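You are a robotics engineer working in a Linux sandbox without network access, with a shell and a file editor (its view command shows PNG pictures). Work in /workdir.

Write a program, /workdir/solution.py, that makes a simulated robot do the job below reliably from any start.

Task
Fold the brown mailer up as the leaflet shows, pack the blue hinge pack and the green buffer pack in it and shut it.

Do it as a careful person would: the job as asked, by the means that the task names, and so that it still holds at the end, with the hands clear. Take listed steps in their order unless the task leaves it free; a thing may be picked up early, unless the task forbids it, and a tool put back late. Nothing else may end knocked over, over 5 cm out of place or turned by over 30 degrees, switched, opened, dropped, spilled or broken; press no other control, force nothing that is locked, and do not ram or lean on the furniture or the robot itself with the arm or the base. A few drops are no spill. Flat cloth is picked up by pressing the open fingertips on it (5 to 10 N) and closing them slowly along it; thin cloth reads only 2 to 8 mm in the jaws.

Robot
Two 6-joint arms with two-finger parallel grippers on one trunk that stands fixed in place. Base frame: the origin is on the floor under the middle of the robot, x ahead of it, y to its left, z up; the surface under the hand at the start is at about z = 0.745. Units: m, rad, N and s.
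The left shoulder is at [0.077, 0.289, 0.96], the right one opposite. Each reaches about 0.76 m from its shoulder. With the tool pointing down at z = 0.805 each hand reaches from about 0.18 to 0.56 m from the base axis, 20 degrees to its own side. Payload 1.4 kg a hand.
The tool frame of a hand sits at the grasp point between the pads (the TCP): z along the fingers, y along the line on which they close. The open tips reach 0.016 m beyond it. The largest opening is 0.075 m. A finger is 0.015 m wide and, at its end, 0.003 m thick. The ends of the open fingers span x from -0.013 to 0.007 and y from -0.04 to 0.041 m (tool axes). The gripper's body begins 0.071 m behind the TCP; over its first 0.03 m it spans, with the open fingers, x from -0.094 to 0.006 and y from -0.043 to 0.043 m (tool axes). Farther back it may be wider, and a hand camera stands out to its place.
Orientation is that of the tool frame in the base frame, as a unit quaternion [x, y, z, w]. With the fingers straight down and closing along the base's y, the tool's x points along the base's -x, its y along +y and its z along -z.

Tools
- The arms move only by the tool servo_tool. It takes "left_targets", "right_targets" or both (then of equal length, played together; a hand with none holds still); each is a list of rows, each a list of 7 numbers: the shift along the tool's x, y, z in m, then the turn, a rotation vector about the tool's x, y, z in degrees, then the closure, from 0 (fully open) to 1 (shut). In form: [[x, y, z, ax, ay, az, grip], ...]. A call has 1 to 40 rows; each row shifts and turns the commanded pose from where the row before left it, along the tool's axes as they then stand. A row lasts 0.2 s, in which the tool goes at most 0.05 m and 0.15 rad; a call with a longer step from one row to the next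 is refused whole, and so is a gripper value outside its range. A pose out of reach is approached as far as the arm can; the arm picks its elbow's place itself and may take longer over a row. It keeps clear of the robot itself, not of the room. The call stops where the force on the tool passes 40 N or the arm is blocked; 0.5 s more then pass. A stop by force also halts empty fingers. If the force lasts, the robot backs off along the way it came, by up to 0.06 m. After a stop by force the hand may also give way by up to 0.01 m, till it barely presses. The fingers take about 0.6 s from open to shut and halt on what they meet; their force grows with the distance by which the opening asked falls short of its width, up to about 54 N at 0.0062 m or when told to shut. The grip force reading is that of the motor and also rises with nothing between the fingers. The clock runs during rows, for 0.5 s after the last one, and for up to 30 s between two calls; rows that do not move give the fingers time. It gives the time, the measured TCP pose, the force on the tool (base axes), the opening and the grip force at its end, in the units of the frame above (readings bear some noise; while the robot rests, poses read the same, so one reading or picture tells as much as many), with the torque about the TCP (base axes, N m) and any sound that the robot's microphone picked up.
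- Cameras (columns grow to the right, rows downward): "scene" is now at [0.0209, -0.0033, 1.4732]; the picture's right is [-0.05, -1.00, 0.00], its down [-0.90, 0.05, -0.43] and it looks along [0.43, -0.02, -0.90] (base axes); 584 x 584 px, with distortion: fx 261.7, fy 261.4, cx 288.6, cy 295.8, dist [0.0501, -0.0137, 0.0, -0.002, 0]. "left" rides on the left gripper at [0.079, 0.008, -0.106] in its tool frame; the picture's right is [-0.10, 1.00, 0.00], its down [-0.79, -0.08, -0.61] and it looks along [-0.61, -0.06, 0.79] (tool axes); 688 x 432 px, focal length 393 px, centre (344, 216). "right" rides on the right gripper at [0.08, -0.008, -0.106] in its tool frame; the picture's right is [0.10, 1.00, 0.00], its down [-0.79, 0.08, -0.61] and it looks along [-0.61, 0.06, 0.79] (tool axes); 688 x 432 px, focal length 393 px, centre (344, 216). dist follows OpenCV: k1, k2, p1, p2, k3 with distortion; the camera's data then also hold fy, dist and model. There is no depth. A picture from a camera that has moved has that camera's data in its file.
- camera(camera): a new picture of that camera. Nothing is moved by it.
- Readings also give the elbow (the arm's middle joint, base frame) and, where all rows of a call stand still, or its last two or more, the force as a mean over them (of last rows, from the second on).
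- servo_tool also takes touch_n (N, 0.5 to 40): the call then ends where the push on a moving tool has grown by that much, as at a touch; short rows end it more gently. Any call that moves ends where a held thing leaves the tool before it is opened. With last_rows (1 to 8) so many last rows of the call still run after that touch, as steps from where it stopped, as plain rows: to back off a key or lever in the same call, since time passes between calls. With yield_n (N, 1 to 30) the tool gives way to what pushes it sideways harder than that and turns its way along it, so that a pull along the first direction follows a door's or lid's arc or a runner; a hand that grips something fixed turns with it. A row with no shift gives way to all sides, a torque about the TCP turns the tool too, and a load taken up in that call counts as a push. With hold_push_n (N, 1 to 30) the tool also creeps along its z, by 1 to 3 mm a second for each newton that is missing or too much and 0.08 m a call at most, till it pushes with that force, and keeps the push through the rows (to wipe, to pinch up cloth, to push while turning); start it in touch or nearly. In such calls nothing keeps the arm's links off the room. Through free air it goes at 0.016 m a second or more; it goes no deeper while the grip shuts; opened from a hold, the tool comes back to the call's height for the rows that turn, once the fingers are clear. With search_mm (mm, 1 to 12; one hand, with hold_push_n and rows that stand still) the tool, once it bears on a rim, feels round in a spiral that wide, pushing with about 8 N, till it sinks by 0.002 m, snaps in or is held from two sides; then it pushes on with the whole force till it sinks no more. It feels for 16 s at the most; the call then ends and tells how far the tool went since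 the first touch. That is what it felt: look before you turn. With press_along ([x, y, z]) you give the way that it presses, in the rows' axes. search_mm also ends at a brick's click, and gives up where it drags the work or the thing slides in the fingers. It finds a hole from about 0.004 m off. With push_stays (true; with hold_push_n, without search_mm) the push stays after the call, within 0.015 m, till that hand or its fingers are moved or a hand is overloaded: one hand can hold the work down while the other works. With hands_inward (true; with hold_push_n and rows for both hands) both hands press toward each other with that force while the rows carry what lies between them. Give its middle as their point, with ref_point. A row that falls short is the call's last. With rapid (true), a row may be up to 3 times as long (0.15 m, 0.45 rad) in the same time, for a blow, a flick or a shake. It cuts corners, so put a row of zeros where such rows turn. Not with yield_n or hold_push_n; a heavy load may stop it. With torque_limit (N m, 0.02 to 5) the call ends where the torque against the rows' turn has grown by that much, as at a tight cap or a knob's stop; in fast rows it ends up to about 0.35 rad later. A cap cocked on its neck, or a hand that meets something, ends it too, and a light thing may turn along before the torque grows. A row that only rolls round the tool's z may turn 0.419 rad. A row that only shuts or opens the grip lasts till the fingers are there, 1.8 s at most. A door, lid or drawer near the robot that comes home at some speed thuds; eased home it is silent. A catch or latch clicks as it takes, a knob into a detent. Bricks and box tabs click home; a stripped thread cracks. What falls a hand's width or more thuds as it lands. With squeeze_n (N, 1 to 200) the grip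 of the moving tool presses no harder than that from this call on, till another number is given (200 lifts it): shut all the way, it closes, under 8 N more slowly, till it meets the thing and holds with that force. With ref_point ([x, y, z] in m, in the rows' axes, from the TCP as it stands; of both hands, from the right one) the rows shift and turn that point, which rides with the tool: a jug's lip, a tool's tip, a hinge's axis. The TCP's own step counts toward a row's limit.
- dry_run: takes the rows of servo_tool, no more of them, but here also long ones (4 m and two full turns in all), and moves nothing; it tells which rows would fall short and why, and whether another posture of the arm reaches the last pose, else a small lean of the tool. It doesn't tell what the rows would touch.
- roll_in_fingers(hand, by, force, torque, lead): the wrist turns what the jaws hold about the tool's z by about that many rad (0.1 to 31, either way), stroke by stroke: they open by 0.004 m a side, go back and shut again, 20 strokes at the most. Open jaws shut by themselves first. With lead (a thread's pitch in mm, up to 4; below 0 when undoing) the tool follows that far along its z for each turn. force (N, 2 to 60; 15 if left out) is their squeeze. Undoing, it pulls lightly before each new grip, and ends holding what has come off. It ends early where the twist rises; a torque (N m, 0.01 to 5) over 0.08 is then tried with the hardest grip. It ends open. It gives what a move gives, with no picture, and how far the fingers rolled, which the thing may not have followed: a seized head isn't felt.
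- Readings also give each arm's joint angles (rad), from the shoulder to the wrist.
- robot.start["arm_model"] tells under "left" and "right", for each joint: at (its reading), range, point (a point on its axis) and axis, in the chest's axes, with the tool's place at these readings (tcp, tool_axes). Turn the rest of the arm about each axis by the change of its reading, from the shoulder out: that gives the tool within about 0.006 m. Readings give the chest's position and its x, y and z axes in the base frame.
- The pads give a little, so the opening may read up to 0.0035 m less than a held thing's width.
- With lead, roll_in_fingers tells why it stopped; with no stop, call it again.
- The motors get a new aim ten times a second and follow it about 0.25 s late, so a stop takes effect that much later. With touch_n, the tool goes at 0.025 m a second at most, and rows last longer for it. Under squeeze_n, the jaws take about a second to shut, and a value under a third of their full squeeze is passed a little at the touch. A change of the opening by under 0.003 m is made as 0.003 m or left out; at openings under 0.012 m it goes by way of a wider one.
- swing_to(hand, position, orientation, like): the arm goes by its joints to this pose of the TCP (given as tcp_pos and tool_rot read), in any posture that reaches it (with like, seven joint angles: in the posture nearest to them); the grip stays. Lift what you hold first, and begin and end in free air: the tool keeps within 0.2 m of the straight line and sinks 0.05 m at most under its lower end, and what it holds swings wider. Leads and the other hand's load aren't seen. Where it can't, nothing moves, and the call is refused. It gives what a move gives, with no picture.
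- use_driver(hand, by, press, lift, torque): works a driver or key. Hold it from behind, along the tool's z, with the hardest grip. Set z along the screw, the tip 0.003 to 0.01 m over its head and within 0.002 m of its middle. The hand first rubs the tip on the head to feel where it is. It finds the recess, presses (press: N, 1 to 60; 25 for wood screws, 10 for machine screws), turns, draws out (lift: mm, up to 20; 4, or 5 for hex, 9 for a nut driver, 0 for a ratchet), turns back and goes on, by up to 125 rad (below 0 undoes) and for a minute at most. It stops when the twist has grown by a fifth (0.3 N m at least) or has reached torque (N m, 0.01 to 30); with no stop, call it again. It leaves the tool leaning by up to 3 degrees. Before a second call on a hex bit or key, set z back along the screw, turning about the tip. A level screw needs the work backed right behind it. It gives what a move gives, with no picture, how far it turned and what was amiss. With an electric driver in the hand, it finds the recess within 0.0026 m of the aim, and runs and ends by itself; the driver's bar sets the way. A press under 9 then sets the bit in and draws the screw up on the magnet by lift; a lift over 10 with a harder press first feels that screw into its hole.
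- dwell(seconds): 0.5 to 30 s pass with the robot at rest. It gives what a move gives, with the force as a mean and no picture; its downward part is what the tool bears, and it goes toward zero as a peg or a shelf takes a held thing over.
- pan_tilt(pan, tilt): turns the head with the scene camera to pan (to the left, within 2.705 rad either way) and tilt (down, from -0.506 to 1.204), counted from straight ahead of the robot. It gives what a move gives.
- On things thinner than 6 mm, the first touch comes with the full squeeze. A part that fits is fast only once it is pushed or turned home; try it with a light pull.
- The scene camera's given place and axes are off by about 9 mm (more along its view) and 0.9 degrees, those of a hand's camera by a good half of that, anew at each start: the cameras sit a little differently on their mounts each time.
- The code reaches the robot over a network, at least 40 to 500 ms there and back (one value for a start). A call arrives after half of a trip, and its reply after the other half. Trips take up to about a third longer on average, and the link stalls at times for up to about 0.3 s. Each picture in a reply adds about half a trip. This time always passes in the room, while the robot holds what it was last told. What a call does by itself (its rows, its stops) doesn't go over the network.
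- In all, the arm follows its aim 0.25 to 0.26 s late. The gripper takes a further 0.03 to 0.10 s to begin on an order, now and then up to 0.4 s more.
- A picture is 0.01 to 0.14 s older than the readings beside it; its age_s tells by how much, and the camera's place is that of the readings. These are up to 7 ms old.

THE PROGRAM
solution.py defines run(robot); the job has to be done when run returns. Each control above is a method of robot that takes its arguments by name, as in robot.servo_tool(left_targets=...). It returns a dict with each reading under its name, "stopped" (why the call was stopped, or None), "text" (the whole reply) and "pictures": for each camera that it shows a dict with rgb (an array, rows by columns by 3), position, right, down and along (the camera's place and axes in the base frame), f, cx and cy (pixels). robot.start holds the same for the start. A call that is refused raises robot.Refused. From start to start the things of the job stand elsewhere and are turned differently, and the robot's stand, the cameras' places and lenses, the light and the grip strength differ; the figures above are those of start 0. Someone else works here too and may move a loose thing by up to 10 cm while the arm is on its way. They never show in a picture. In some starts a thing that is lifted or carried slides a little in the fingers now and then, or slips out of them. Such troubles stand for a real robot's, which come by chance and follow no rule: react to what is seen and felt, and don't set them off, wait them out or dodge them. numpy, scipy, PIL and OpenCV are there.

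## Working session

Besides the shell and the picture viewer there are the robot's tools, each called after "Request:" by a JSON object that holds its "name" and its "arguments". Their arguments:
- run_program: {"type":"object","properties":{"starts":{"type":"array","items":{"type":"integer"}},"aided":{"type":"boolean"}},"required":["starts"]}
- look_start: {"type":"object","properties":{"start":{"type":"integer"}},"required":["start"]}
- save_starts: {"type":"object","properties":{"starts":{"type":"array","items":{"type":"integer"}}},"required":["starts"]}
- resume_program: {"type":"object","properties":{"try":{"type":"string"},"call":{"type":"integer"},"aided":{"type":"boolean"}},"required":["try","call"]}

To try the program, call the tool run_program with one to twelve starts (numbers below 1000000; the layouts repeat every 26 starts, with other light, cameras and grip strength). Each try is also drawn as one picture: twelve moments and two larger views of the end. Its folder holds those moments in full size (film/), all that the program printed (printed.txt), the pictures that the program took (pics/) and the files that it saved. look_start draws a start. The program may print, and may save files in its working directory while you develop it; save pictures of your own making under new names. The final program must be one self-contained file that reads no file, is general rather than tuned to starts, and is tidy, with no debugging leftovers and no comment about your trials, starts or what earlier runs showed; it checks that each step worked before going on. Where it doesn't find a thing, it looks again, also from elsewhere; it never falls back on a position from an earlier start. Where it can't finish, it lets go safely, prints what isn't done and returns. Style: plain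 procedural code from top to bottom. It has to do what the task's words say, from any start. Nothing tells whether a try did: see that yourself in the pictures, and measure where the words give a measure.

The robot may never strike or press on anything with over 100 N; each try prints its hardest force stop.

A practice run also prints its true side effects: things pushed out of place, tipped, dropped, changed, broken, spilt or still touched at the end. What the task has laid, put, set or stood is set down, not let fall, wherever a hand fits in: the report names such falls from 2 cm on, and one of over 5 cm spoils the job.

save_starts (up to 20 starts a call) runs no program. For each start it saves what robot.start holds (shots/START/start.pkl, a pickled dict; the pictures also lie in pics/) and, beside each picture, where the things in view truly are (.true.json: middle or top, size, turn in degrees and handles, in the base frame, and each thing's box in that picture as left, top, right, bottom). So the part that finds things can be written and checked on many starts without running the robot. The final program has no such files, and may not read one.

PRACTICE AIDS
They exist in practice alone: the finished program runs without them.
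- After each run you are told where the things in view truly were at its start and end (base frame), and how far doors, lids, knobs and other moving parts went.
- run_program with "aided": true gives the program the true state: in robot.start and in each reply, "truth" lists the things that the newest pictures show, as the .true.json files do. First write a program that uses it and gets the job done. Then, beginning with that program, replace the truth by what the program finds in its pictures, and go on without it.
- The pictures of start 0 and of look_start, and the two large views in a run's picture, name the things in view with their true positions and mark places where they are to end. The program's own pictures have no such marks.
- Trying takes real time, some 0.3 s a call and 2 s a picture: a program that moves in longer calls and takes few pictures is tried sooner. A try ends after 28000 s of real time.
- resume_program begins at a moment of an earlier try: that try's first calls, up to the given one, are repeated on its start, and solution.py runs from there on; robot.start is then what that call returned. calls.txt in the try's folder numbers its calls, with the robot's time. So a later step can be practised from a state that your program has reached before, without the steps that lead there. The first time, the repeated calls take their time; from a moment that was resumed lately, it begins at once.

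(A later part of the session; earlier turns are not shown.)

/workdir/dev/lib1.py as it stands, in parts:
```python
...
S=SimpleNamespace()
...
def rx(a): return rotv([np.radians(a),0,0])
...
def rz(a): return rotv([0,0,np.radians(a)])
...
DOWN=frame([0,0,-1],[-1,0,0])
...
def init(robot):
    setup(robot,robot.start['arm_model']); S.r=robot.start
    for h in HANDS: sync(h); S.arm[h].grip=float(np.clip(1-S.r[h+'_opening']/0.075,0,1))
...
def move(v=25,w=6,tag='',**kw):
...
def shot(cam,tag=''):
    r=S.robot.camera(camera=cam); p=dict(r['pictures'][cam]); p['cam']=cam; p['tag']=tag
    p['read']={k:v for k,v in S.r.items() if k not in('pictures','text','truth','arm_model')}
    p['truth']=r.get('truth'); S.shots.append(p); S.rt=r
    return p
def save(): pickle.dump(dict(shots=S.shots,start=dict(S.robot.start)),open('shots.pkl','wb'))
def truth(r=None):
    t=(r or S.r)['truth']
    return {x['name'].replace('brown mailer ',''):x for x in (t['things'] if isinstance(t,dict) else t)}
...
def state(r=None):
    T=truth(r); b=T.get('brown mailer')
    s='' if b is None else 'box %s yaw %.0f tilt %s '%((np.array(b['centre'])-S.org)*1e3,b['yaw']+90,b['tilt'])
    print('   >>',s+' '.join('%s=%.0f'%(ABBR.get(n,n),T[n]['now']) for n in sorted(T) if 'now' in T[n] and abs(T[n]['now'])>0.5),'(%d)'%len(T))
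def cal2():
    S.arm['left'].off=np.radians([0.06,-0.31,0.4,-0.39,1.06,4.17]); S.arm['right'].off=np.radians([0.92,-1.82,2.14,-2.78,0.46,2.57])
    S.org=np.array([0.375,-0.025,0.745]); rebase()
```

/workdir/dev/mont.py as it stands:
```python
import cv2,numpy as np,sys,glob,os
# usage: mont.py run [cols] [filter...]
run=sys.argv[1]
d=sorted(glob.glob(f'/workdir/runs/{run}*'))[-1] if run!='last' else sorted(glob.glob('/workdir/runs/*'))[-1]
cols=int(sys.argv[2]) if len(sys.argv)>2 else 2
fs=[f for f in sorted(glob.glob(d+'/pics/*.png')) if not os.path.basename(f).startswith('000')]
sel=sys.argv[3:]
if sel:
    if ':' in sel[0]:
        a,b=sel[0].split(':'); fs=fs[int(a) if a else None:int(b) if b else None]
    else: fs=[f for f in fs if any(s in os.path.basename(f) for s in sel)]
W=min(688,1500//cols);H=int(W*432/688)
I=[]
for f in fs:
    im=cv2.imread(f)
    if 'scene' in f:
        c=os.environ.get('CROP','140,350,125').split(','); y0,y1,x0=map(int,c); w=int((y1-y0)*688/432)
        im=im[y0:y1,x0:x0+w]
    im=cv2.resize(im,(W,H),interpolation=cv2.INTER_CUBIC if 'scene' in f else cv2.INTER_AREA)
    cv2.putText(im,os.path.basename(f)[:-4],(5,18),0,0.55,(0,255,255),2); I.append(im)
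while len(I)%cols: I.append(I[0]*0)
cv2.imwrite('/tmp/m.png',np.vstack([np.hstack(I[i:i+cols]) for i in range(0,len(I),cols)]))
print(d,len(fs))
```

```bash
cd /workdir; cat $(ls -d runs/* | tail -1)/printed.txt; python3 dev/mont.py last 3
```

```text
 t=2 l at [-99.3 249.8 150. ] err [ 0.7 -0.2  0. ] [ 0.4 -0.1  0.1] F [-0.9, 0.8, -0.7] op 75.1
 t=2 r at [  -3.3 -250.4  150.8] err [-3.3 -0.4  0.8] [-0.2  0.2 -0.3] F [-1.5, -0.4, 0.2] op 0.0
   >> box [0. 0. 1.] yaw 0 tilt 0  (16)
 t=6 r at [  3.  -59.9  20. ] err [3.  0.1 5. ] [ 0.1 -0.6 -0.8] F [-0.2, -0.3, 0.2] op 0.0
 t=7 r at [  2.7 -59.3  14.7] err [2.7 0.7 4.7] [ 0.  -0.5 -0.7] F [-0.4, -0.5, 0.5] op 0.0
 t=8 r at [  3.5 -58.8  10.3] err [3.5 1.2 4.3] [ 0.1 -0.6 -0.7] F [-0.1, 0.3, 0.0] op 0.0
 t=8 r at [  1.9 -59.7   7.9] err [1.9 0.3 4.9] [-0.  -0.4 -0.7] F [-0.1, -0.6, 1.8] op 0.0
 t=9 r at [  2.3 -59.4   8. ] err [2.3 0.6 8. ] [ 0.  -0.5 -0.7] F [-1.2, -0.7, 2.6] op 0.0
 t=10 r at [  2.3 -59.4   8. ] err [ 2.3  0.6 11. ] [ 0.  -0.5 -0.7] F [-1.0, -0.7, 4.5] op 0.0
 t=11 r at [  2.6 -59.3   8. ] err [ 2.6  0.7 14. ] [ 0.1 -0.6 -0.7] F [-2.0, -1.5, 8.1] op 0.0
 t=12 r at [  2.7 -60.    7.5] err [ 2.7 -0.  17.5] [ 0.2 -0.4 -0.8] F [-3.6, -3.4, 11.2] op 0.0
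[[-0.   0.7  0.7]
 [ 1.   0.   0. ]
 [-0.   0.7 -0.7]]
 t=15 l at [-119.1   89.8   97.7] err [ 4.4 29.8 56.2] [-6.   6.  13.9] F [0.1, -1.1, 0.6] op 75.1
 t=16 l at [-119.1   89.8   97.7] err [ 4.4 29.8 61.2] [-6.   6.  13.9] F [0.7, -0.6, 0.1] op 75.1
 t=17 l at [-119.1   89.8   97.7] err [ 4.4 29.8 65.2] [-6.   6.  13.9] F [-0.1, 0.8, 0.3] op 75.1
 t=18 l at [-119.1   89.8   97.7] err [ 4.4 29.8 68.2] [-6.   6.  13.9] F [0.6, 0.0, 0.1] op 75.1
 t=18 l at [-119.1   89.8   97.7] err [ 4.4 29.8 71.2] [-6.   6.  13.9] F [1.9, -0.7, 0.1] op 75.1
 t=19 l at [-119.1   89.8   97.7] err [ 4.4 29.8 74.2] [-6.   6.  13.9] F [0.5, -0.1, -0.5] op 75.1
 t=20 l at [-119.1   89.8   97.7] err [ 4.4 29.8 77.2] [-6.   6.  13.9] F [-0.1, -0.1, -0.1] op 75.1
 t=21 l at [-113.1   90.6   98.4] err [ 2.4 30.6 74.9] [-5.6  5.8 13.5] F [0.0, -0.1, -0.2] op 75.1
   >> box [0. 0. 1.] yaw 0 tilt 0  (16)
 t=22 l at [-106.7   92.2   98. ] err [ 2.8 32.2 74.5] [-5.5  5.7 13.6] F [0.0, -0.6, 0.7] op 75.1
   >> box [0. 0. 1.] yaw 0 tilt 0  (16)
 t=23 l at [-103.1   92.    98.3] err [ 2.4 32.  74.8] [-5.7  5.5 13.6] F [-0.8, 0.5, 0.8] op 75.1
   >> box [0. 0. 1.] yaw 0 tilt 0  (16)
 t=24 l at [-99.3  93.6  98.3] err [ 2.2 33.6 74.8] [-5.5  5.4 13.6] F [-0.8, -0.7, 0.5] op 75.1
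   >> box [0. 0. 1.] yaw 0 tilt 0  (16)
 t=25 l at [-94.5  94.2  98.3] err [ 3.  34.2 74.8] [-5.7  5.2 13.6] F [-1.2, -0.2, -0.4] op 75.1
   >> box [0. 0. 1.] yaw 0 tilt 0  (16)
 t=27 l at [-93.7  98.4 103. ] err [ 2.5 38.4 69.6] [-5.1  5.3 13.6] F [0.3, -0.2, -1.2] op 75.1
   >> box [0. 0. 1.] yaw 0 tilt 0  (16)
 t=28 l at [-90.4 101.3 112. ] err [ 3.1 41.3 69. ] [-4.7  5.3 13.6] F [0.1, 1.2, -0.2] op 75.1
   >> box [0. 0. 1.] yaw 0 tilt 0  (16)
 t=29 l at [-84.8 102.8 120.2] err [ 4.5 42.8 68.2] [-4.7  5.2 13.7] F [-0.6, -0.4, 0.9] op 75.1
   >> box [0. 0. 1.] yaw 0 tilt 0  (16)
 t=31 l at [-74.9 106.6 131.4] err [ 5.4 46.6 67.6] [-4.8  5.3 13.8] F [0.3, -0.1, -0.8] op 75.1
   >> box [0. 0. 1.] yaw 0 tilt 0  (16)
 t=32 l at [-64.1 112.1 138.5] err [ 4.4 52.1 65.6] [-4.3  5.6 13.4] F [-1.1, 0.2, -0.7] op 75.1
   >> box [0. 0. 1.] yaw 0 tilt 0  (16)
   >> box [0. 0. 1.] yaw 0 tilt 0  (16)
/workdir/runs/007_start2 6
```

View /tmp/m.png

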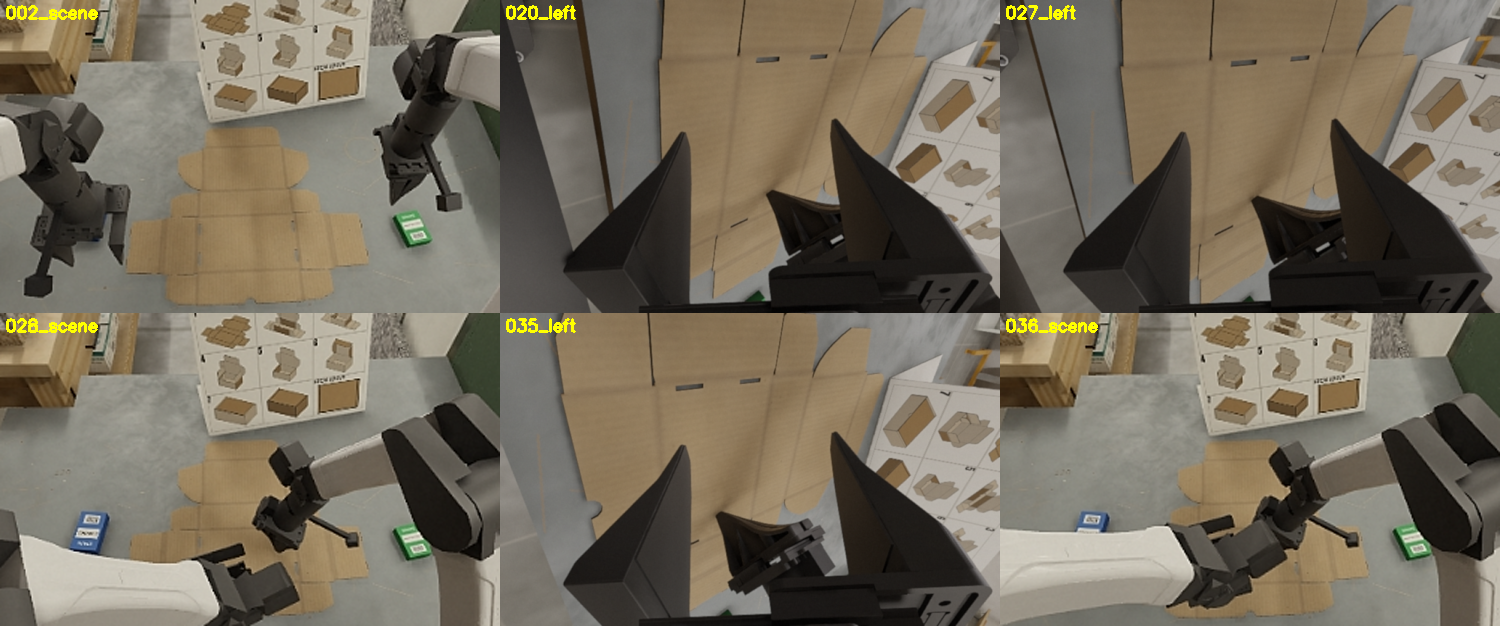

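```bash
cd /workdir; cat >> dev/lib1.py <<'E'
_log=open('log.txt','w')
def print(*a):
    _log.write(' '.join(str(x) for x in a)+'\n'); _log.flush()
E
cat > dev/show.sh <<'E'
#!/bin/bash
d=$(ls -d /workdir/runs/* | tail -1); echo $d; cat $d/log.txt | cut -c1-220 | tail -${N:-200}; [ -n "$1" ] && python3 /workdir/dev/mont.py last "$@"
E
chmod +x dev/show.sh
cat > dev/e4.py <<'E'
def run(robot):
    init(robot); cal2()
    move(left=([-100,250,150],DOWN,0),right=([0,-250,150],DOWN,1))
    shot('scene')
    RR=rx(25)@rz(0)@DOWN
    move(right=[([0,-40,60],RR),([0,-40,15],RR)])
    move(right=([0,-40,-5],RR),v=5)
    RL=rx(-40)@DOWN
    f=RL[:,1]*37.5*(1 if RL[2,1]>0 else -1)
    P=lambda y,z:np.array([0,y,z])+f
    move(left=[(P(262,80),RL),(P(262,15),RL)])
    for z in (6,0,-4,-8): move(left=(P(262,z),RL),v=5)
    shot('left')
    for y in (254,248,243,238):
        move(left=(P(y,-5),RL),v=3); state()
    shot('left'); shot('scene')
    for a in (5,10,20,30,45,60):
        r=128; move(left=(P(108+r*np.cos(np.radians(a)),-3+r*np.sin(np.radians(a))),RL),v=4); state()
    shot('left'); shot('scene'); state(S.rt)
    save()
E
cat dev/lib1.py dev/e4.py > solution.py
```

```text
(no output)
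```

Request:
{"name": "run_program", "arguments": {"starts": [2], "aided": true}}

```text
start 2: the program ran to its end; ended at 29 s after 24 calls; force stops 0; side effects: spares mailer is still touched; picture: runs/008_start2/film.png
truly, at the start (base frame, m): brown mailer middle [0.375, -0.025, 0.746], turned -90.0 degrees; blue hinge pack middle [0.44, 0.312, 0.755], turned 83.0 degrees; brown mailer inside top [0.379, -0.025, 0.748], turned -90.0 degrees; green buffer pack middle [0.389, -0.379, 0.754], turned -79.0 degrees; brown mailer left front ear middle [0.276, 0.11, 0.746], turned to -0.0 degrees (shut 90.0, open 0.0); brown mailer right front ear middle [0.276, -0.16, 0.746], turned to -0.0 degrees (shut 90.0, open 0.0); brown mailer front wall middle [0.275, -0.025, 0.746], turned to 0.0 degrees (shut 90.0, open 0.0); brown mailer left outer wall middle [0.375, 0.117, 0.746], turned to 0.0 degrees (shut 90.0, open 0.0); brown mailer right outer wall middle [0.375, -0.167, 0.746], turned to 0.0 degrees (shut 90.0, open 0.0); brown mailer right wall top middle [0.375, -0.205, 0.746], turned to 0.0 degrees (shut 90.0, open 0.0); brown mailer left wall top middle [0.375, 0.155, 0.746], turned to 0.0 degrees (shut 90.0, open 0.0); brown mailer right inner wall middle [0.375, -0.242, 0.746], turned to 0.0 degrees (shut 90.0, open 0.0); brown mailer left inner wall middle [0.375, 0.192, 0.746], turned to 0.0 degrees (shut 90.0, open 0.0); brown mailer right back ear middle [0.474, -0.16, 0.746], turned to 0.0 degrees (shut 90.0, open 0.0); brown mailer left back ear middle [0.474, 0.11, 0.746], turned to 0.0 degrees (shut 90.0, open 0.0); brown mailer back wall middle [0.476, -0.025, 0.746], turned to -0.0 degrees (shut 90.0, open 0.0)
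truly, at the end (base frame, m): brown mailer middle [0.375, -0.025, 0.746], turned -90.0 degrees; blue hinge pack middle [0.44, 0.312, 0.755], turned 83.0 degrees; brown mailer inside top [0.379, -0.025, 0.748], turned -90.0 degrees; green buffer pack middle [0.389, -0.379, 0.754], turned -79.0 degrees; brown mailer right outer wall middle [0.375, -0.167, 0.747], turned to 0.0 degrees (shut 90.0, open 0.0); brown mailer back wall middle [0.476, -0.025, 0.746], turned to -0.0 degrees (shut 90.0, open 0.0); brown mailer front wall middle [0.275, -0.025, 0.747], turned to 0.0 degrees (shut 90.0, open 0.0); brown mailer right back ear middle [0.474, -0.16, 0.747], turned to 0.0 degrees (shut 90.0, open 0.0); brown mailer right wall top middle [0.375, -0.205, 0.747], turned to -0.0 degrees (shut 90.0, open 0.0); brown mailer right front ear middle [0.276, -0.16, 0.747], turned to 0.0 degrees (shut 90.0, open 0.0); brown mailer left outer wall middle [0.375, 0.118, 0.747], turned to 0.4 degrees (shut 90.0, open 0.0); brown mailer left wall top middle [0.375, 0.155, 0.747], turned to 0.8 degrees (shut 90.0, open 0.0); brown mailer left inner wall middle [0.375, 0.192, 0.748], turned to 0.6 degrees (shut 90.0, open 0.0); brown mailer right inner wall middle [0.375, -0.242, 0.747], turned to -0.0 degrees (shut 90.0, open 0.0); brown mailer left front ear middle [0.276, 0.11, 0.747], turned to 0.0 degrees (shut 90.0, open 0.0); brown mailer left back ear middle [0.474, 0.11, 0.747], turned to 0.0 degrees (shut 90.0, open 0.0)
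truly, parts that move: brown mailer left front ear turns from 90 (shut) to 0 (open) degrees: -0 at the start, -0 to -0 on the way, 0 at the end; brown mailer right front ear turns from 90 (shut) to 0 (open) degrees: -0 at the start, -0 to -0 on the way, 0 at the end; brown mailer front wall turns from 90 (shut) to 0 (open) degrees: 0 at the start, 0 to 0 on the way, 0 at the end; brown mailer left outer wall turns from 90 (shut) to 0 (open) degrees: 0 at the start, 0 to 0.4 on the way, 0.4 at the end; brown mailer right outer wall turns from 90 (shut) to 0 (open) degrees: 0 at the start, 0 to 0 on the way, 0 at the end; brown mailer right wall top turns from 90 (shut) to 0 (open) degrees: 0 at the start, 0 to 0 on the way, -0 at the end; brown mailer left wall top turns from 90 (shut) to 0 (open) degrees: 0 at the start, 0 to 0.8 on the way, 0.8 at the end; brown mailer right inner wall turns from 90 (shut) to 0 (open) degrees: 0 at the start, 0 to 0 on the way, -0 at the end
```

```bash
cd /workdir; dev/show.sh 3
```

```text
/workdir/runs/008_start2
 t=2 l at [-98.4 250.3 149.8] err [ 1.6  0.3 -0.2] [ 0.7 -0.1  0.1] F [1.3, -0.1, -0.1] op 75.1
 t=2 r at [  -3.6 -249.8  150.8] err [-3.6  0.2  0.8] [-0.2  0.3 -0.2] F [-1.8, -0.4, 0.2] op 0.0
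 t=5 r at [  3.6 -39.9  19. ] err [3.6 0.1 4. ] [-0.1 -0.7  0.4] F [0.2, -1.2, 0.8] op 0.0
 t=7 r at [  4.1 -40.    6.8] err [ 4.1  0.  11.8] [ 0.1 -0.6  0.2] F [-1.0, -0.8, 3.9] op 0.0
 t=9 l at [  2.4 233.8  41.6] err [2.4 0.5 2.5] [ 0.7 -0.8 -0.1] F [0.6, -0.3, 0.2] op 75.1
 t=10 l at [  1.5 233.7  33.2] err [1.5 0.4 3.1] [ 0.7 -0.5 -0.1] F [0.5, -0.6, 0.7] op 75.1
 t=11 l at [  1.7 233.7  26.8] err [1.7 0.4 2.7] [ 0.7 -0.5 -0.1] F [-0.6, -0.1, 0.6] op 75.1
 t=12 l at [  1.9 233.6  24.5] err [1.9 0.3 4.4] [ 0.6 -0.5 -0.1] F [0.4, 0.1, 2.1] op 74.7
 t=13 l at [  1.8 232.6  24.1] err [ 1.8 -0.6  8. ] [ 0.5 -0.5 -0.2] F [-2.0, 1.2, 5.5] op 74.7
 t=14 l at [  2.9 231.1  24.2] err [2.9 5.8 5.1] [ 0.3 -0.   0.7] F [1.0, 4.6, 3.7] op 75.1
   >> box [0. 0. 1.] yaw 0 tilt 0  (16)
 t=15 l at [  3.5 230.7  24.2] err [ 3.5 11.4  5.1] [0.9 0.4 1.5] F [-0.2, 6.2, 5.6] op 75.1
   >> box [0. 0. 1.] yaw 0 tilt 0  (16)
 t=16 l at [  3.5 229.3  23.4] err [ 3.5 15.   4.3] [1.7 0.6 1.6] F [2.2, 6.7, 7.1] op 75.1
   >> box [0. 0. 1.] yaw 0 tilt 0  (16)
 t=17 l at [  4.8 228.1  23.2] err [ 4.8 18.8  4.1] [2.7 0.5 1.8] F [0.2, 8.0, 6.7] op 75.1
   >> box [0. 0. 1.] yaw 0 tilt 0  (16)
 t=19 l at [  3.2 216.9  24.5] err [ 3.2 10.2 -7.7] [ 2.2 -0.3  0.4] F [1.6, 2.9, -0.6] op 75.1
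   >> box [0. 0. 1.] yaw 0 tilt 0  (16)
 t=20 l at [  1.6 209.1  37.6] err [ 1.6  3.8 -5.7] [ 1.1 -0.2 -0. ] F [2.2, 0.7, -0.8] op 75.1
   >> box [0. 0. 1.] yaw 0 tilt 0 lI=1 lT=1 (16)
 t=22 l at [ -1.3 202.9  58.1] err [-1.3  3.4 -6.8] [1.  0.4 0.1] F [1.8, 1.1, -1.4] op 75.1
   >> box [0. 0. 1.] yaw 0 tilt 0 lI=1 lT=1 (16)
 t=24 l at [ -2.1 193.9  78.3] err [-2.1  3.8 -6.8] [0.9 0.4 0.1] F [0.3, 0.0, -1.1] op 75.1
   >> box [0. 0. 1.] yaw 0 tilt 0 lI=1 lT=1 (16)
 t=26 l at [ -1.5 173.5 103.4] err [-1.5  3.8 -8.2] [0.7 0.5 0.3] F [0.5, -0.6, -1.5] op 75.1
   >> box [0. 0. 1.] yaw 0 tilt 0 lI=1 lT=1 (16)
 t=28 l at [ -1.6 145.2 125.6] err [-1.6  1.9 -6.3] [0.2 0.4 0.2] F [0.0, -0.5, 0.0] op 75.1
   >> box [0. 0. 1.] yaw 0 tilt 0 lI=1 lT=1 (16)
   >> box [0. 0. 1.] yaw 0 tilt 0 lI=1 lT=1 (16)
/workdir/runs/008_start2 6
```

View /tmp/m.png

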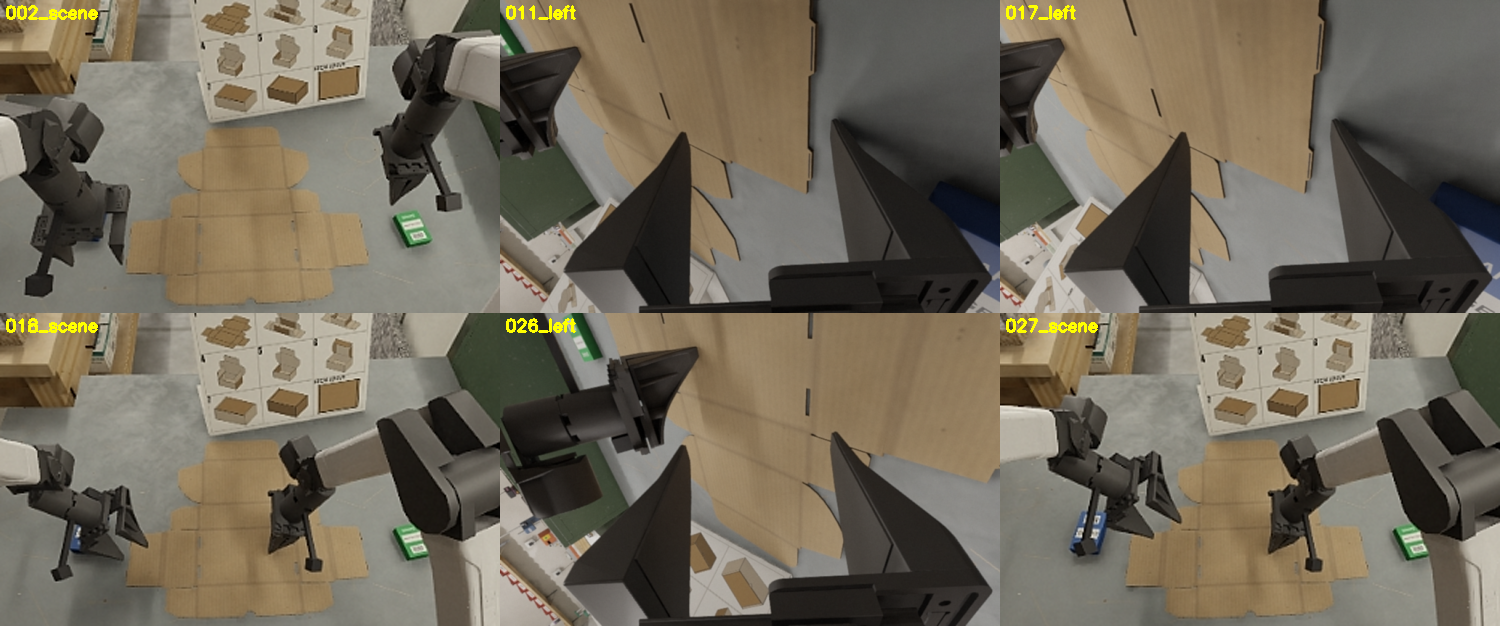

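```bash
cd /workdir; cat > dev/e4.py <<'E'
def run(robot):
    init(robot); cal2()
    move(left=([-100,250,150],DOWN,0),right=([0,-250,150],DOWN,1))
    shot('scene')
    RR=rx(25)@rz(0)@DOWN
    move(right=[([0,-40,60],RR),([0,-40,15],RR)])
    move(right=([0,-40,-12],RR),v=5)
    RL=rx(-40)@DOWN
    f=RL[:,1]*37.5*(1 if RL[2,1]>0 else -1)
    P=lambda y,z:np.array([0,y,z])+f
    print(f)
    move(left=[(P(258,80),RL),(P(258,15),RL)])
    move(left=(P(258,-2),RL),v=5)
    for y in (254,250,246,242,238):
        move(left=(P(y,0),RL),v=2); state()
    shot('left')
    for y,z in ((237,3),(236,6),(235,9),(233,12),(231,16),(228,22),(222,35)):
        move(left=(P(y,z),RL),v=2); state()
    shot('left')
    for a in (30,45,60):
        r=120; move(left=(P(108+r*np.cos(np.radians(a)),r*np.sin(np.radians(a))),RL),v=4); state()
    shot('left'); shot('scene'); state(S.rt)
    save()
E
cat dev/lib1.py dev/e4.py > solution.py
```

```text
(no output)
```

Request:
{"name": "run_program", "arguments": {"starts": [2], "aided": true}}

```text
start 2: the program ran to its end; ended at 32 s after 25 calls; force stops 0; side effects: spares mailer is still touched; picture: runs/009_start2/film.png
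truly, at the start (base frame, m): brown mailer middle [0.375, -0.025, 0.746], turned -90.0 degrees; blue hinge pack middle [0.44, 0.312, 0.755], turned 83.0 degrees; brown mailer inside top [0.379, -0.025, 0.748], turned -90.0 degrees; green buffer pack middle [0.389, -0.379, 0.754], turned -79.0 degrees; brown mailer left front ear middle [0.276, 0.11, 0.746], turned to -0.0 degrees (shut 90.0, open 0.0); brown mailer right front ear middle [0.276, -0.16, 0.746], turned to -0.0 degrees (shut 90.0, open 0.0); brown mailer front wall middle [0.275, -0.025, 0.746], turned to 0.0 degrees (shut 90.0, open 0.0); brown mailer left outer wall middle [0.375, 0.117, 0.746], turned to 0.0 degrees (shut 90.0, open 0.0); brown mailer right outer wall middle [0.375, -0.167, 0.746], turned to 0.0 degrees (shut 90.0, open 0.0); brown mailer right wall top middle [0.375, -0.205, 0.746], turned to 0.0 degrees (shut 90.0, open 0.0); brown mailer left wall top middle [0.375, 0.155, 0.746], turned to 0.0 degrees (shut 90.0, open 0.0); brown mailer right inner wall middle [0.375, -0.242, 0.746], turned to 0.0 degrees (shut 90.0, open 0.0); brown mailer left inner wall middle [0.375, 0.192, 0.746], turned to 0.0 degrees (shut 90.0, open 0.0); brown mailer right back ear middle [0.474, -0.16, 0.746], turned to 0.0 degrees (shut 90.0, open 0.0); brown mailer left back ear middle [0.474, 0.11, 0.746], turned to 0.0 degrees (shut 90.0, open 0.0); brown mailer back wall middle [0.476, -0.025, 0.746], turned to -0.0 degrees (shut 90.0, open 0.0)
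truly, at the end (base frame, m): brown mailer middle [0.375, -0.024, 0.746], turned -90.0 degrees; blue hinge pack middle [0.44, 0.312, 0.755], turned 83.0 degrees; brown mailer inside top [0.379, -0.024, 0.748], turned -90.0 degrees; green buffer pack middle [0.389, -0.379, 0.754], turned -79.0 degrees; brown mailer right outer wall middle [0.375, -0.167, 0.747], turned to 0.0 degrees (shut 90.0, open 0.0); brown mailer back wall middle [0.476, -0.024, 0.746], turned to 0.0 degrees (shut 90.0, open 0.0); brown mailer front wall middle [0.275, -0.024, 0.747], turned to 0.0 degrees (shut 90.0, open 0.0); brown mailer right back ear middle [0.474, -0.159, 0.747], turned to 0.0 degrees (shut 90.0, open 0.0); brown mailer right wall top middle [0.375, -0.204, 0.747], turned to -0.0 degrees (shut 90.0, open 0.0); brown mailer right front ear middle [0.276, -0.159, 0.747], turned to 0.0 degrees (shut 90.0, open 0.0); brown mailer left outer wall middle [0.375, 0.118, 0.746], turned to -0.0 degrees (shut 90.0, open 0.0); brown mailer left wall top middle [0.375, 0.156, 0.747], turned to 0.4 degrees (shut 90.0, open 0.0); brown mailer left inner wall middle [0.375, 0.193, 0.747], turned to 0.6 degrees (shut 90.0, open 0.0); brown mailer right inner wall middle [0.375, -0.241, 0.747], turned to -0.0 degrees (shut 90.0, open 0.0); brown mailer left front ear middle [0.276, 0.111, 0.747], turned to 0.0 degrees (shut 90.0, open 0.0); brown mailer left back ear middle [0.474, 0.111, 0.747], turned to 0.0 degrees (shut 90.0, open 0.0)
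truly, parts that move: brown mailer left front ear turns from 90 (shut) to 0 (open) degrees: -0 at the start, -0 to -0 on the way, 0 at the end; brown mailer right front ear turns from 90 (shut) to 0 (open) degrees: -0 at the start, -0 to -0 on the way, 0 at the end; brown mailer front wall turns from 90 (shut) to 0 (open) degrees: 0 at the start, 0 to 0 on the way, 0 at the end; brown mailer left outer wall turns from 90 (shut) to 0 (open) degrees: 0 at the start, 0 to 2.2 on the way, -0 at the end; brown mailer right outer wall turns from 90 (shut) to 0 (open) degrees: 0 at the start, 0 to 0 on the way, 0 at the end; brown mailer right wall top turns from 90 (shut) to 0 (open) degrees: 0 at the start, 0 to 0 on the way, -0 at the end; brown mailer left wall top turns from 90 (shut) to 0 (open) degrees: 0 at the start, 0 to 2.6 on the way, 0.4 at the end; brown mailer right inner wall turns from 90 (shut) to 0 (open) degrees: 0 at the start, 0 to 0 on the way, -0 at the end
```

```bash
cd /workdir; dev/show.sh 3 1:
```

```text
/workdir/runs/009_start2
 t=2 l at [-98.4 250.3 149.8] err [ 1.6  0.3 -0.2] [ 0.7 -0.1  0.1] F [1.3, -0.1, -0.1] op 75.1
 t=2 r at [  -3.6 -249.8  150.8] err [-3.6  0.2  0.8] [-0.2  0.3 -0.2] F [-1.8, -0.4, 0.2] op 0.0
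 t=5 r at [  3.2 -40.7  19.1] err [ 3.2 -0.7  4.1] [-0.3 -0.9 -0. ] F [-0.2, -1.3, 0.7] op 0.0
 t=7 r at [  2.7 -39.3   6. ] err [ 2.7  0.7 18. ] [ 0.8 -0.3 -0.2] F [-2.8, -3.8, 9.0] op 0.0
[ -0.  -28.7  24.1]
 t=10 l at [  1.7 229.2  41.7] err [ 1.7 -0.1  2.6] [ 0.5 -0.6 -0.4] F [-0.7, -0.2, 1.0] op 75.1
 t=11 l at [  2.6 229.9  25.7] err [2.6 0.7 3.6] [ 0.5 -0.6 -0.3] F [-0.7, 0.4, 0.2] op 75.1
 t=12 l at [  2.3 227.7  25.4] err [2.3 2.5 1.3] [ 0.5 -0.4 -0.3] F [0.4, -0.1, 0.6] op 75.1
   >> box [0. 1. 1.] yaw 0 tilt 0  (16)
 t=13 l at [  2.3 224.8  24.7] err [2.3 3.5 0.6] [ 0.5 -0.3 -0.1] F [1.0, 2.9, 1.8] op 75.1
   >> box [0. 1. 1.] yaw 0 tilt 0  (16)
 t=14 l at [  3.2 223.8  24.8] err [3.2 6.5 0.7] [ 0.5 -0.2  0.3] F [0.5, 2.3, 2.2] op 75.1
   >> box [0. 1. 1.] yaw 0 tilt 0  (16)
 t=15 l at [  4.  223.1  24.6] err [4.  9.9 0.5] [0.7 0.1 0.8] F [1.7, 5.1, 3.3] op 75.1
   >> box [0. 1. 1.] yaw 0 tilt 0  (16)
 t=16 l at [  2.8 218.1  24.4] err [2.8 8.8 0.3] [1.1 0.  0.4] F [1.2, 4.2, 2.4] op 75.1
   >> box [0. 1. 1.] yaw 0 tilt 0  (16)
 t=17 l at [  2.9 217.5  24.9] err [ 2.9  9.3 -2.2] [1.1 0.  0.4] F [3.0, 3.2, 1.0] op 75.1
   >> box [0. 1. 1.] yaw 0 tilt 0  (16)
 t=18 l at [  2.5 218.1  24.6] err [ 2.5 10.8 -5.5] [1.4 0.1 0.4] F [0.9, 3.4, -0.3] op 75.1
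   >> box [0. 1. 1.] yaw 0 tilt 0  (16)
 t=19 l at [  2.9 217.8  25.5] err [ 2.9 11.5 -7.6] [ 1.9 -0.1  0.2] F [2.2, 3.0, -0.4] op 75.1
   >> box [0. 1. 1.] yaw 0 tilt 0  (16)
 t=20 l at [  2.8 216.8  28.3] err [ 2.8 12.6 -7.9] [ 2.3 -0.3  0.1] F [1.5, 4.1, -0.8] op 75.1
   >> box [0. 1. 1.] yaw 0 tilt 0 lO=1 (16)
 t=22 l at [  2.4 216.7  30.6] err [ 2.4 14.4 -9.5] [ 2.7 -0.2  0.2] F [1.4, 4.2, -1.3] op 75.1
   >> box [0. 1. 1.] yaw 0 tilt 0 lI=1 lO=2 lT=1 (16)
 t=23 l at [  3.  216.1  35.6] err [  3.   16.8 -10.5] [ 3.2 -0.4  0.4] F [1.2, 5.4, -1.3] op 75.1
   >> box [0. 1. 1.] yaw 0 tilt 0 lI=2 lO=2 lT=3 (16)
 t=25 l at [  0.5 196.8  52.9] err [ 0.5  3.6 -6.2] [ 1.   0.1 -0.1] F [0.7, -0.7, -1.8] op 75.1
   >> box [0. 1. 1.] yaw 0 tilt 0 lI=1 (16)
 t=27 l at [ -1.5 187.1  76.1] err [-1.5  3.9 -8. ] [0.9 0.5 0. ] F [-0.2, 0.8, -1.8] op 75.1
   >> box [0. 1. 1.] yaw 0 tilt 0 lI=1 (16)
 t=30 l at [ -2.6 167.8 101.1] err [-2.6  3.7 -7.8] [0.7 0.5 0.1] F [-0.4, 0.8, -0.9] op 75.1
   >> box [0. 1. 1.] yaw 0 tilt 0 lI=1 (16)
 t=32 l at [ -2.4 141.9 121.3] err [-2.4  2.6 -6.7] [0.1 0.5 0.1] F [0.8, 1.0, -0.4] op 75.1
   >> box [0. 1. 1.] yaw 0 tilt 0 lI=1 (16)
   >> box [0. 1. 1.] yaw 0 tilt 0 lI=1 (16)
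/workdir/runs/009_start2 4
```

View /tmp/m.png

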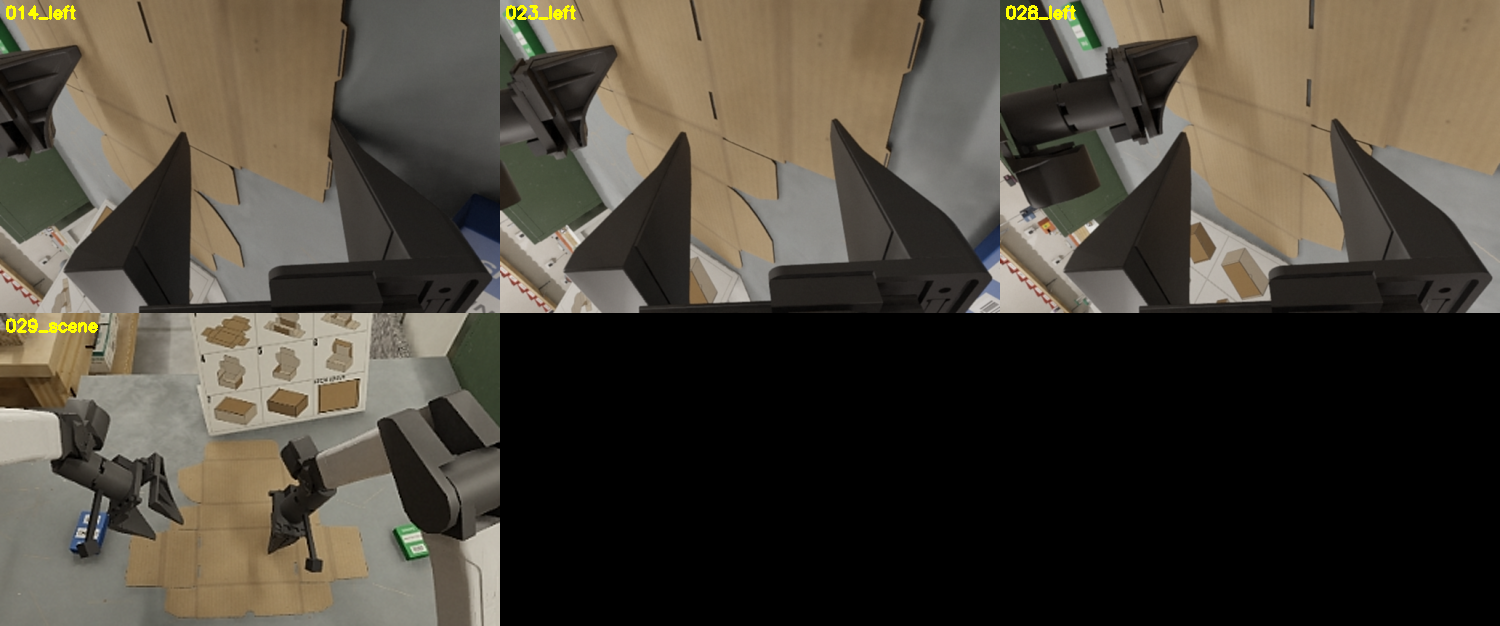

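```bash
cd /workdir; cat > dev/e4.py <<'E'
def run(robot):
    init(robot); cal2()
    move(left=([-100,250,150],DOWN,0),right=([0,-250,150],DOWN,1))
    shot('scene')
    RR=rx(25)@rz(0)@DOWN
    move(right=[([0,-40,60],RR),([0,-40,15],RR)])
    move(right=([0,-40,-12],RR),v=5)
    for tilt in (12,22):
        print('tilt',tilt)
        RL=rx(-tilt)@DOWN
        f=RL[:,1]*37.5*(1 if RL[2,1]>0 else -1)
        P=lambda y,z:np.array([0,y,z])+f
        move(left=[(P(258,80),RL),(P(258,15),RL)])
        move(left=(P(258,-2),RL),v=5)
        for y in (250,242,234):
            move(left=(P(y,0),RL),v=2); state()
        shot('left')
        for y,z in ((233,6),(231,12),(228,22),(222,35)):
            move(left=(P(y,z),RL),v=3); state()
        shot('left')
        if truth()['left outer wall']['now']>3: break
    for a in (30,45,60):
        r=115; move(left=(P(108+r*np.cos(np.radians(a)),r*np.sin(np.radians(a))),RL),v=4); state()
    shot('left'); shot('scene'); state(S.rt)
    save()
E
cat dev/lib1.py dev/e4.py > solution.py
```

```text
(no output)
```

Request:
{"name": "run_program", "arguments": {"starts": [2], "aided": true}}

```text
start 2: the program ran to its end; ended at 41 s after 31 calls; force stops 0; side effects: spares mailer is still touched; picture: runs/010_start2/film.png
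truly, at the start (base frame, m): brown mailer middle [0.375, -0.025, 0.746], turned -90.0 degrees; blue hinge pack middle [0.44, 0.312, 0.755], turned 83.0 degrees; brown mailer inside top [0.379, -0.025, 0.748], turned -90.0 degrees; green buffer pack middle [0.389, -0.379, 0.754], turned -79.0 degrees; brown mailer left front ear middle [0.276, 0.11, 0.746], turned to -0.0 degrees (shut 90.0, open 0.0); brown mailer right front ear middle [0.276, -0.16, 0.746], turned to -0.0 degrees (shut 90.0, open 0.0); brown mailer front wall middle [0.275, -0.025, 0.746], turned to 0.0 degrees (shut 90.0, open 0.0); brown mailer left outer wall middle [0.375, 0.117, 0.746], turned to 0.0 degrees (shut 90.0, open 0.0); brown mailer right outer wall middle [0.375, -0.167, 0.746], turned to 0.0 degrees (shut 90.0, open 0.0); brown mailer right wall top middle [0.375, -0.205, 0.746], turned to 0.0 degrees (shut 90.0, open 0.0); brown mailer left wall top middle [0.375, 0.155, 0.746], turned to 0.0 degrees (shut 90.0, open 0.0); brown mailer right inner wall middle [0.375, -0.242, 0.746], turned to 0.0 degrees (shut 90.0, open 0.0); brown mailer left inner wall middle [0.375, 0.192, 0.746], turned to 0.0 degrees (shut 90.0, open 0.0); brown mailer right back ear middle [0.474, -0.16, 0.746], turned to 0.0 degrees (shut 90.0, open 0.0); brown mailer left back ear middle [0.474, 0.11, 0.746], turned to 0.0 degrees (shut 90.0, open 0.0); brown mailer back wall middle [0.476, -0.025, 0.746], turned to -0.0 degrees (shut 90.0, open 0.0)
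truly, at the end (base frame, m): brown mailer middle [0.375, -0.024, 0.746], turned -90.0 degrees; blue hinge pack middle [0.44, 0.312, 0.755], turned 83.0 degrees; brown mailer inside top [0.379, -0.024, 0.748], turned -90.0 degrees; green buffer pack middle [0.389, -0.379, 0.754], turned -79.0 degrees; brown mailer right outer wall middle [0.375, -0.166, 0.747], turned to 0.0 degrees (shut 90.0, open 0.0); brown mailer back wall middle [0.476, -0.024, 0.746], turned to -0.0 degrees (shut 90.0, open 0.0); brown mailer front wall middle [0.275, -0.024, 0.747], turned to 0.0 degrees (shut 90.0, open 0.0); brown mailer left outer wall middle [0.375, 0.119, 0.746], turned to -0.0 degrees (shut 90.0, open 0.0); brown mailer left wall top middle [0.375, 0.156, 0.747], turned to 11.5 degrees (shut 90.0, open 0.0); brown mailer right back ear middle [0.474, -0.159, 0.747], turned to 0.0 degrees (shut 90.0, open 0.0); brown mailer right wall top middle [0.375, -0.204, 0.747], turned to -0.0 degrees (shut 90.0, open 0.0); brown mailer right front ear middle [0.276, -0.159, 0.747], turned to 0.0 degrees (shut 90.0, open 0.0); brown mailer left inner wall middle [0.375, 0.192, 0.754], turned to -1.5 degrees (shut 90.0, open 0.0); brown mailer left front ear middle [0.276, 0.111, 0.747], turned to 0.0 degrees (shut 90.0, open 0.0); brown mailer left back ear middle [0.475, 0.111, 0.747], turned to 0.0 degrees (shut 90.0, open 0.0); brown mailer right inner wall middle [0.375, -0.24, 0.747], turned to -0.0 degrees (shut 90.0, open 0.0)
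truly, parts that move: brown mailer left front ear turns from 90 (shut) to 0 (open) degrees: -0 at the start, -0 to -0 on the way, 0 at the end; brown mailer right front ear turns from 90 (shut) to 0 (open) degrees: -0 at the start, -0 to -0 on the way, 0 at the end; brown mailer front wall turns from 90 (shut) to 0 (open) degrees: 0 at the start, 0 to 0 on the way, 0 at the end; brown mailer left outer wall turns from 90 (shut) to 0 (open) degrees: 0 at the start, 0 to 6.5 on the way, -0 at the end; brown mailer right outer wall turns from 90 (shut) to 0 (open) degrees: 0 at the start, 0 to 0 on the way, 0 at the end; brown mailer right wall top turns from 90 (shut) to 0 (open) degrees: 0 at the start, 0 to 0 on the way, -0 at the end; brown mailer left wall top turns from 90 (shut) to 0 (open) degrees: 0 at the start, 0 to 15.8 on the way, 11.5 at the end; brown mailer right inner wall turns from 90 (shut) to 0 (open) degrees: 0 at the start, 0 to 0 on the way, -0 at the end
```

```bash
cd /workdir; dev/show.sh 3 1:
```

```text
/workdir/runs/010_start2
 t=2 l at [-98.9 249.6 149.8] err [ 1.1 -0.4 -0.2] [ 0.7  0.3 -0.1] F [1.5, -0.4, -0.1] op 75.1
 t=2 r at [  -3.4 -249.1  151. ] err [-3.4  0.9  1. ] [-0.2  0.  -0.2] F [-1.9, -0.4, 0.1] op 0.0
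 t=5 r at [  4.  -39.7  19.1] err [4.  0.3 4.1] [-0.1 -0.7  0.3] F [-0.1, -1.3, 0.8] op 0.0
 t=7 r at [  3.7 -39.1   6.5] err [ 3.7  0.9 18.5] [ 0.7 -0.2  0.2] F [-1.6, -2.4, 7.1] op 0.0
tilt 12
 t=9 l at [  3.1 221.   27. ] err [ 3.1 -0.3  4.2] [ 0.3 -0.6 -0.1] F [-1.6, -0.3, 0.9] op 75.1
 t=11 l at [  4.4 220.7  10.1] err [ 4.4 -0.6  4.3] [ 0.3 -0.6  0. ] F [0.5, -0.4, 1.1] op 75.1
 t=12 l at [  2.9 215.6  10.2] err [2.9 2.3 2.4] [ 0.3 -0.5 -0. ] F [0.5, -0.1, 0.7] op 75.1
   >> box [0. 1. 1.] yaw 0 tilt 0  (16)
 t=14 l at [  1.3 210.7  10.1] err [1.3 5.4 2.3] [ 0.5 -0.3 -0. ] F [-0.6, 1.4, 0.4] op 75.1
   >> box [0. 1. 1.] yaw 0 tilt 0  (16)
 t=15 l at [  0.8 209.9   8.3] err [ 0.8 12.6  0.5] [ 1.9 -0.3 -0.1] F [-0.9, 4.5, 0.6] op 75.1
   >> box [0. 1. 1.] yaw 0 tilt 0  (16)
 t=16 l at [  0.7 210.2   9.6] err [ 0.7 13.9 -4.2] [ 2.3 -0.1 -0.1] F [-0.5, 3.2, -0.9] op 75.1
   >> box [0. 1. 1.] yaw 0 tilt 0 lO=1 (16)
 t=18 l at [  0.7 210.4  11.2] err [ 0.7 16.  -8.6] [ 2.7  0.  -0.1] F [1.0, 4.3, -1.1] op 75.1
   >> box [0. 1. 1.] yaw 0 tilt 0 lO=1 (16)
 t=19 l at [ -3.  201.2  22.8] err [-3.   9.9 -7. ] [ 1.8  0.6 -0.4] F [0.7, -0.4, -1.0] op 75.1
   >> box [0. 1. 1.] yaw 0 tilt 0 lI=1 lT=1 (16)
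 t=21 l at [ -1.6 191.3  37.1] err [-1.6  5.9 -5.7] [0.9 0.6 0. ] F [-0.9, 0.8, -1.2] op 75.1
   >> box [0. 1. 1.] yaw 0 tilt 0 lI=1 lT=1 (16)
tilt 22
 t=22 l at [  3.  223.9  33.7] err [3.  0.6 4.6] [ 0.5 -0.5  0.1] F [-0.3, -0.1, 0.9] op 75.1
 t=24 l at [  3.8 223.8  16.7] err [3.8 0.6 4.7] [ 0.5 -0.6  0.1] F [-0.2, 0.5, 0.9] op 75.1
 t=26 l at [  2.7 219.   16.7] err [2.7 3.8 2.6] [ 0.4 -0.4  0.1] F [-0.3, 0.3, 1.3] op 75.1
   >> box [0. 1. 1.] yaw 0 tilt 0 lI=1 lT=1 (16)
 t=27 l at [  1.8 213.5  16.1] err [1.8 6.2 2. ] [ 0.5 -0.2  0.2] F [-0.3, 1.4, 0.2] op 75.1
   >> box [0. 1. 1.] yaw 0 tilt 0 lI=1 lT=1 (16)
 t=28 l at [  1.4 212.   14.4] err [ 1.4 12.7  0.4] [ 1.9 -0.3  0.2] F [-0.4, 3.0, 0.3] op 75.1
   >> box [0. 1. 1.] yaw 0 tilt 0  (16)
 t=30 l at [  2.5 212.   15. ] err [ 2.5 13.7 -5. ] [ 2.2 -0.5  0.2] F [0.8, 3.0, -0.7] op 75.1
   >> box [0. 1. 1.] yaw 0 tilt 0  (16)
 t=31 l at [  2.  212.2  17.3] err [ 2.  15.9 -8.8] [ 2.5 -0.5  0.1] F [1.2, 4.3, -1.2] op 75.1
   >> box [0. 1. 1.] yaw 0 tilt 0 lO=1 (16)
 t=32 l at [  2.2 211.   26.2] err [ 2.2 17.8 -9.8] [ 3.  -0.6  0.1] F [0.5, 3.6, -1.6] op 75.1
   >> box [0. 1. 1.] yaw 0 tilt 0 lI=2 lO=3 lT=2 (16)
 t=34 l at [  2.3 208.8  38.8] err [  2.3  21.5 -10.2] [ 3.8 -0.5  0.4] F [1.4, 4.2, -0.6] op 75.1
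   >> box [0. 1. 1.] yaw 0 tilt 0 lI=6 lO=5 lT=6 (16)
 t=36 l at [  2.8 196.9  62.5] err [ 2.8 24.1 -9.1] [ 4.4 -0.6  0.4] F [0.4, 5.5, 0.1] op 75.1
   >> box [0. 1. 1.] yaw 0 tilt 0 lI=15 lO=6 lT=16 (16)
 t=38 l at [ -0.7 160.4  88.1] err [-0.7  5.9 -7.3] [1.  0.3 0. ] F [0.7, 0.1, -1.0] op 75.1
   >> box [0. 1. 1.] yaw 0 tilt 0 lI=-2 lT=12 (16)
 t=40 l at [ -1.2 134.9 107. ] err [-1.2  4.2 -6.7] [0.3 0.5 0.1] F [0.2, 0.0, -1.2] op 75.1
   >> box [0. 1. 1.] yaw 0 tilt 0 lI=-2 lT=12 (16)
   >> box [0. 1. 1.] yaw 0 tilt 0 lI=-2 lT=12 (16)
/workdir/runs/010_start2 6
```

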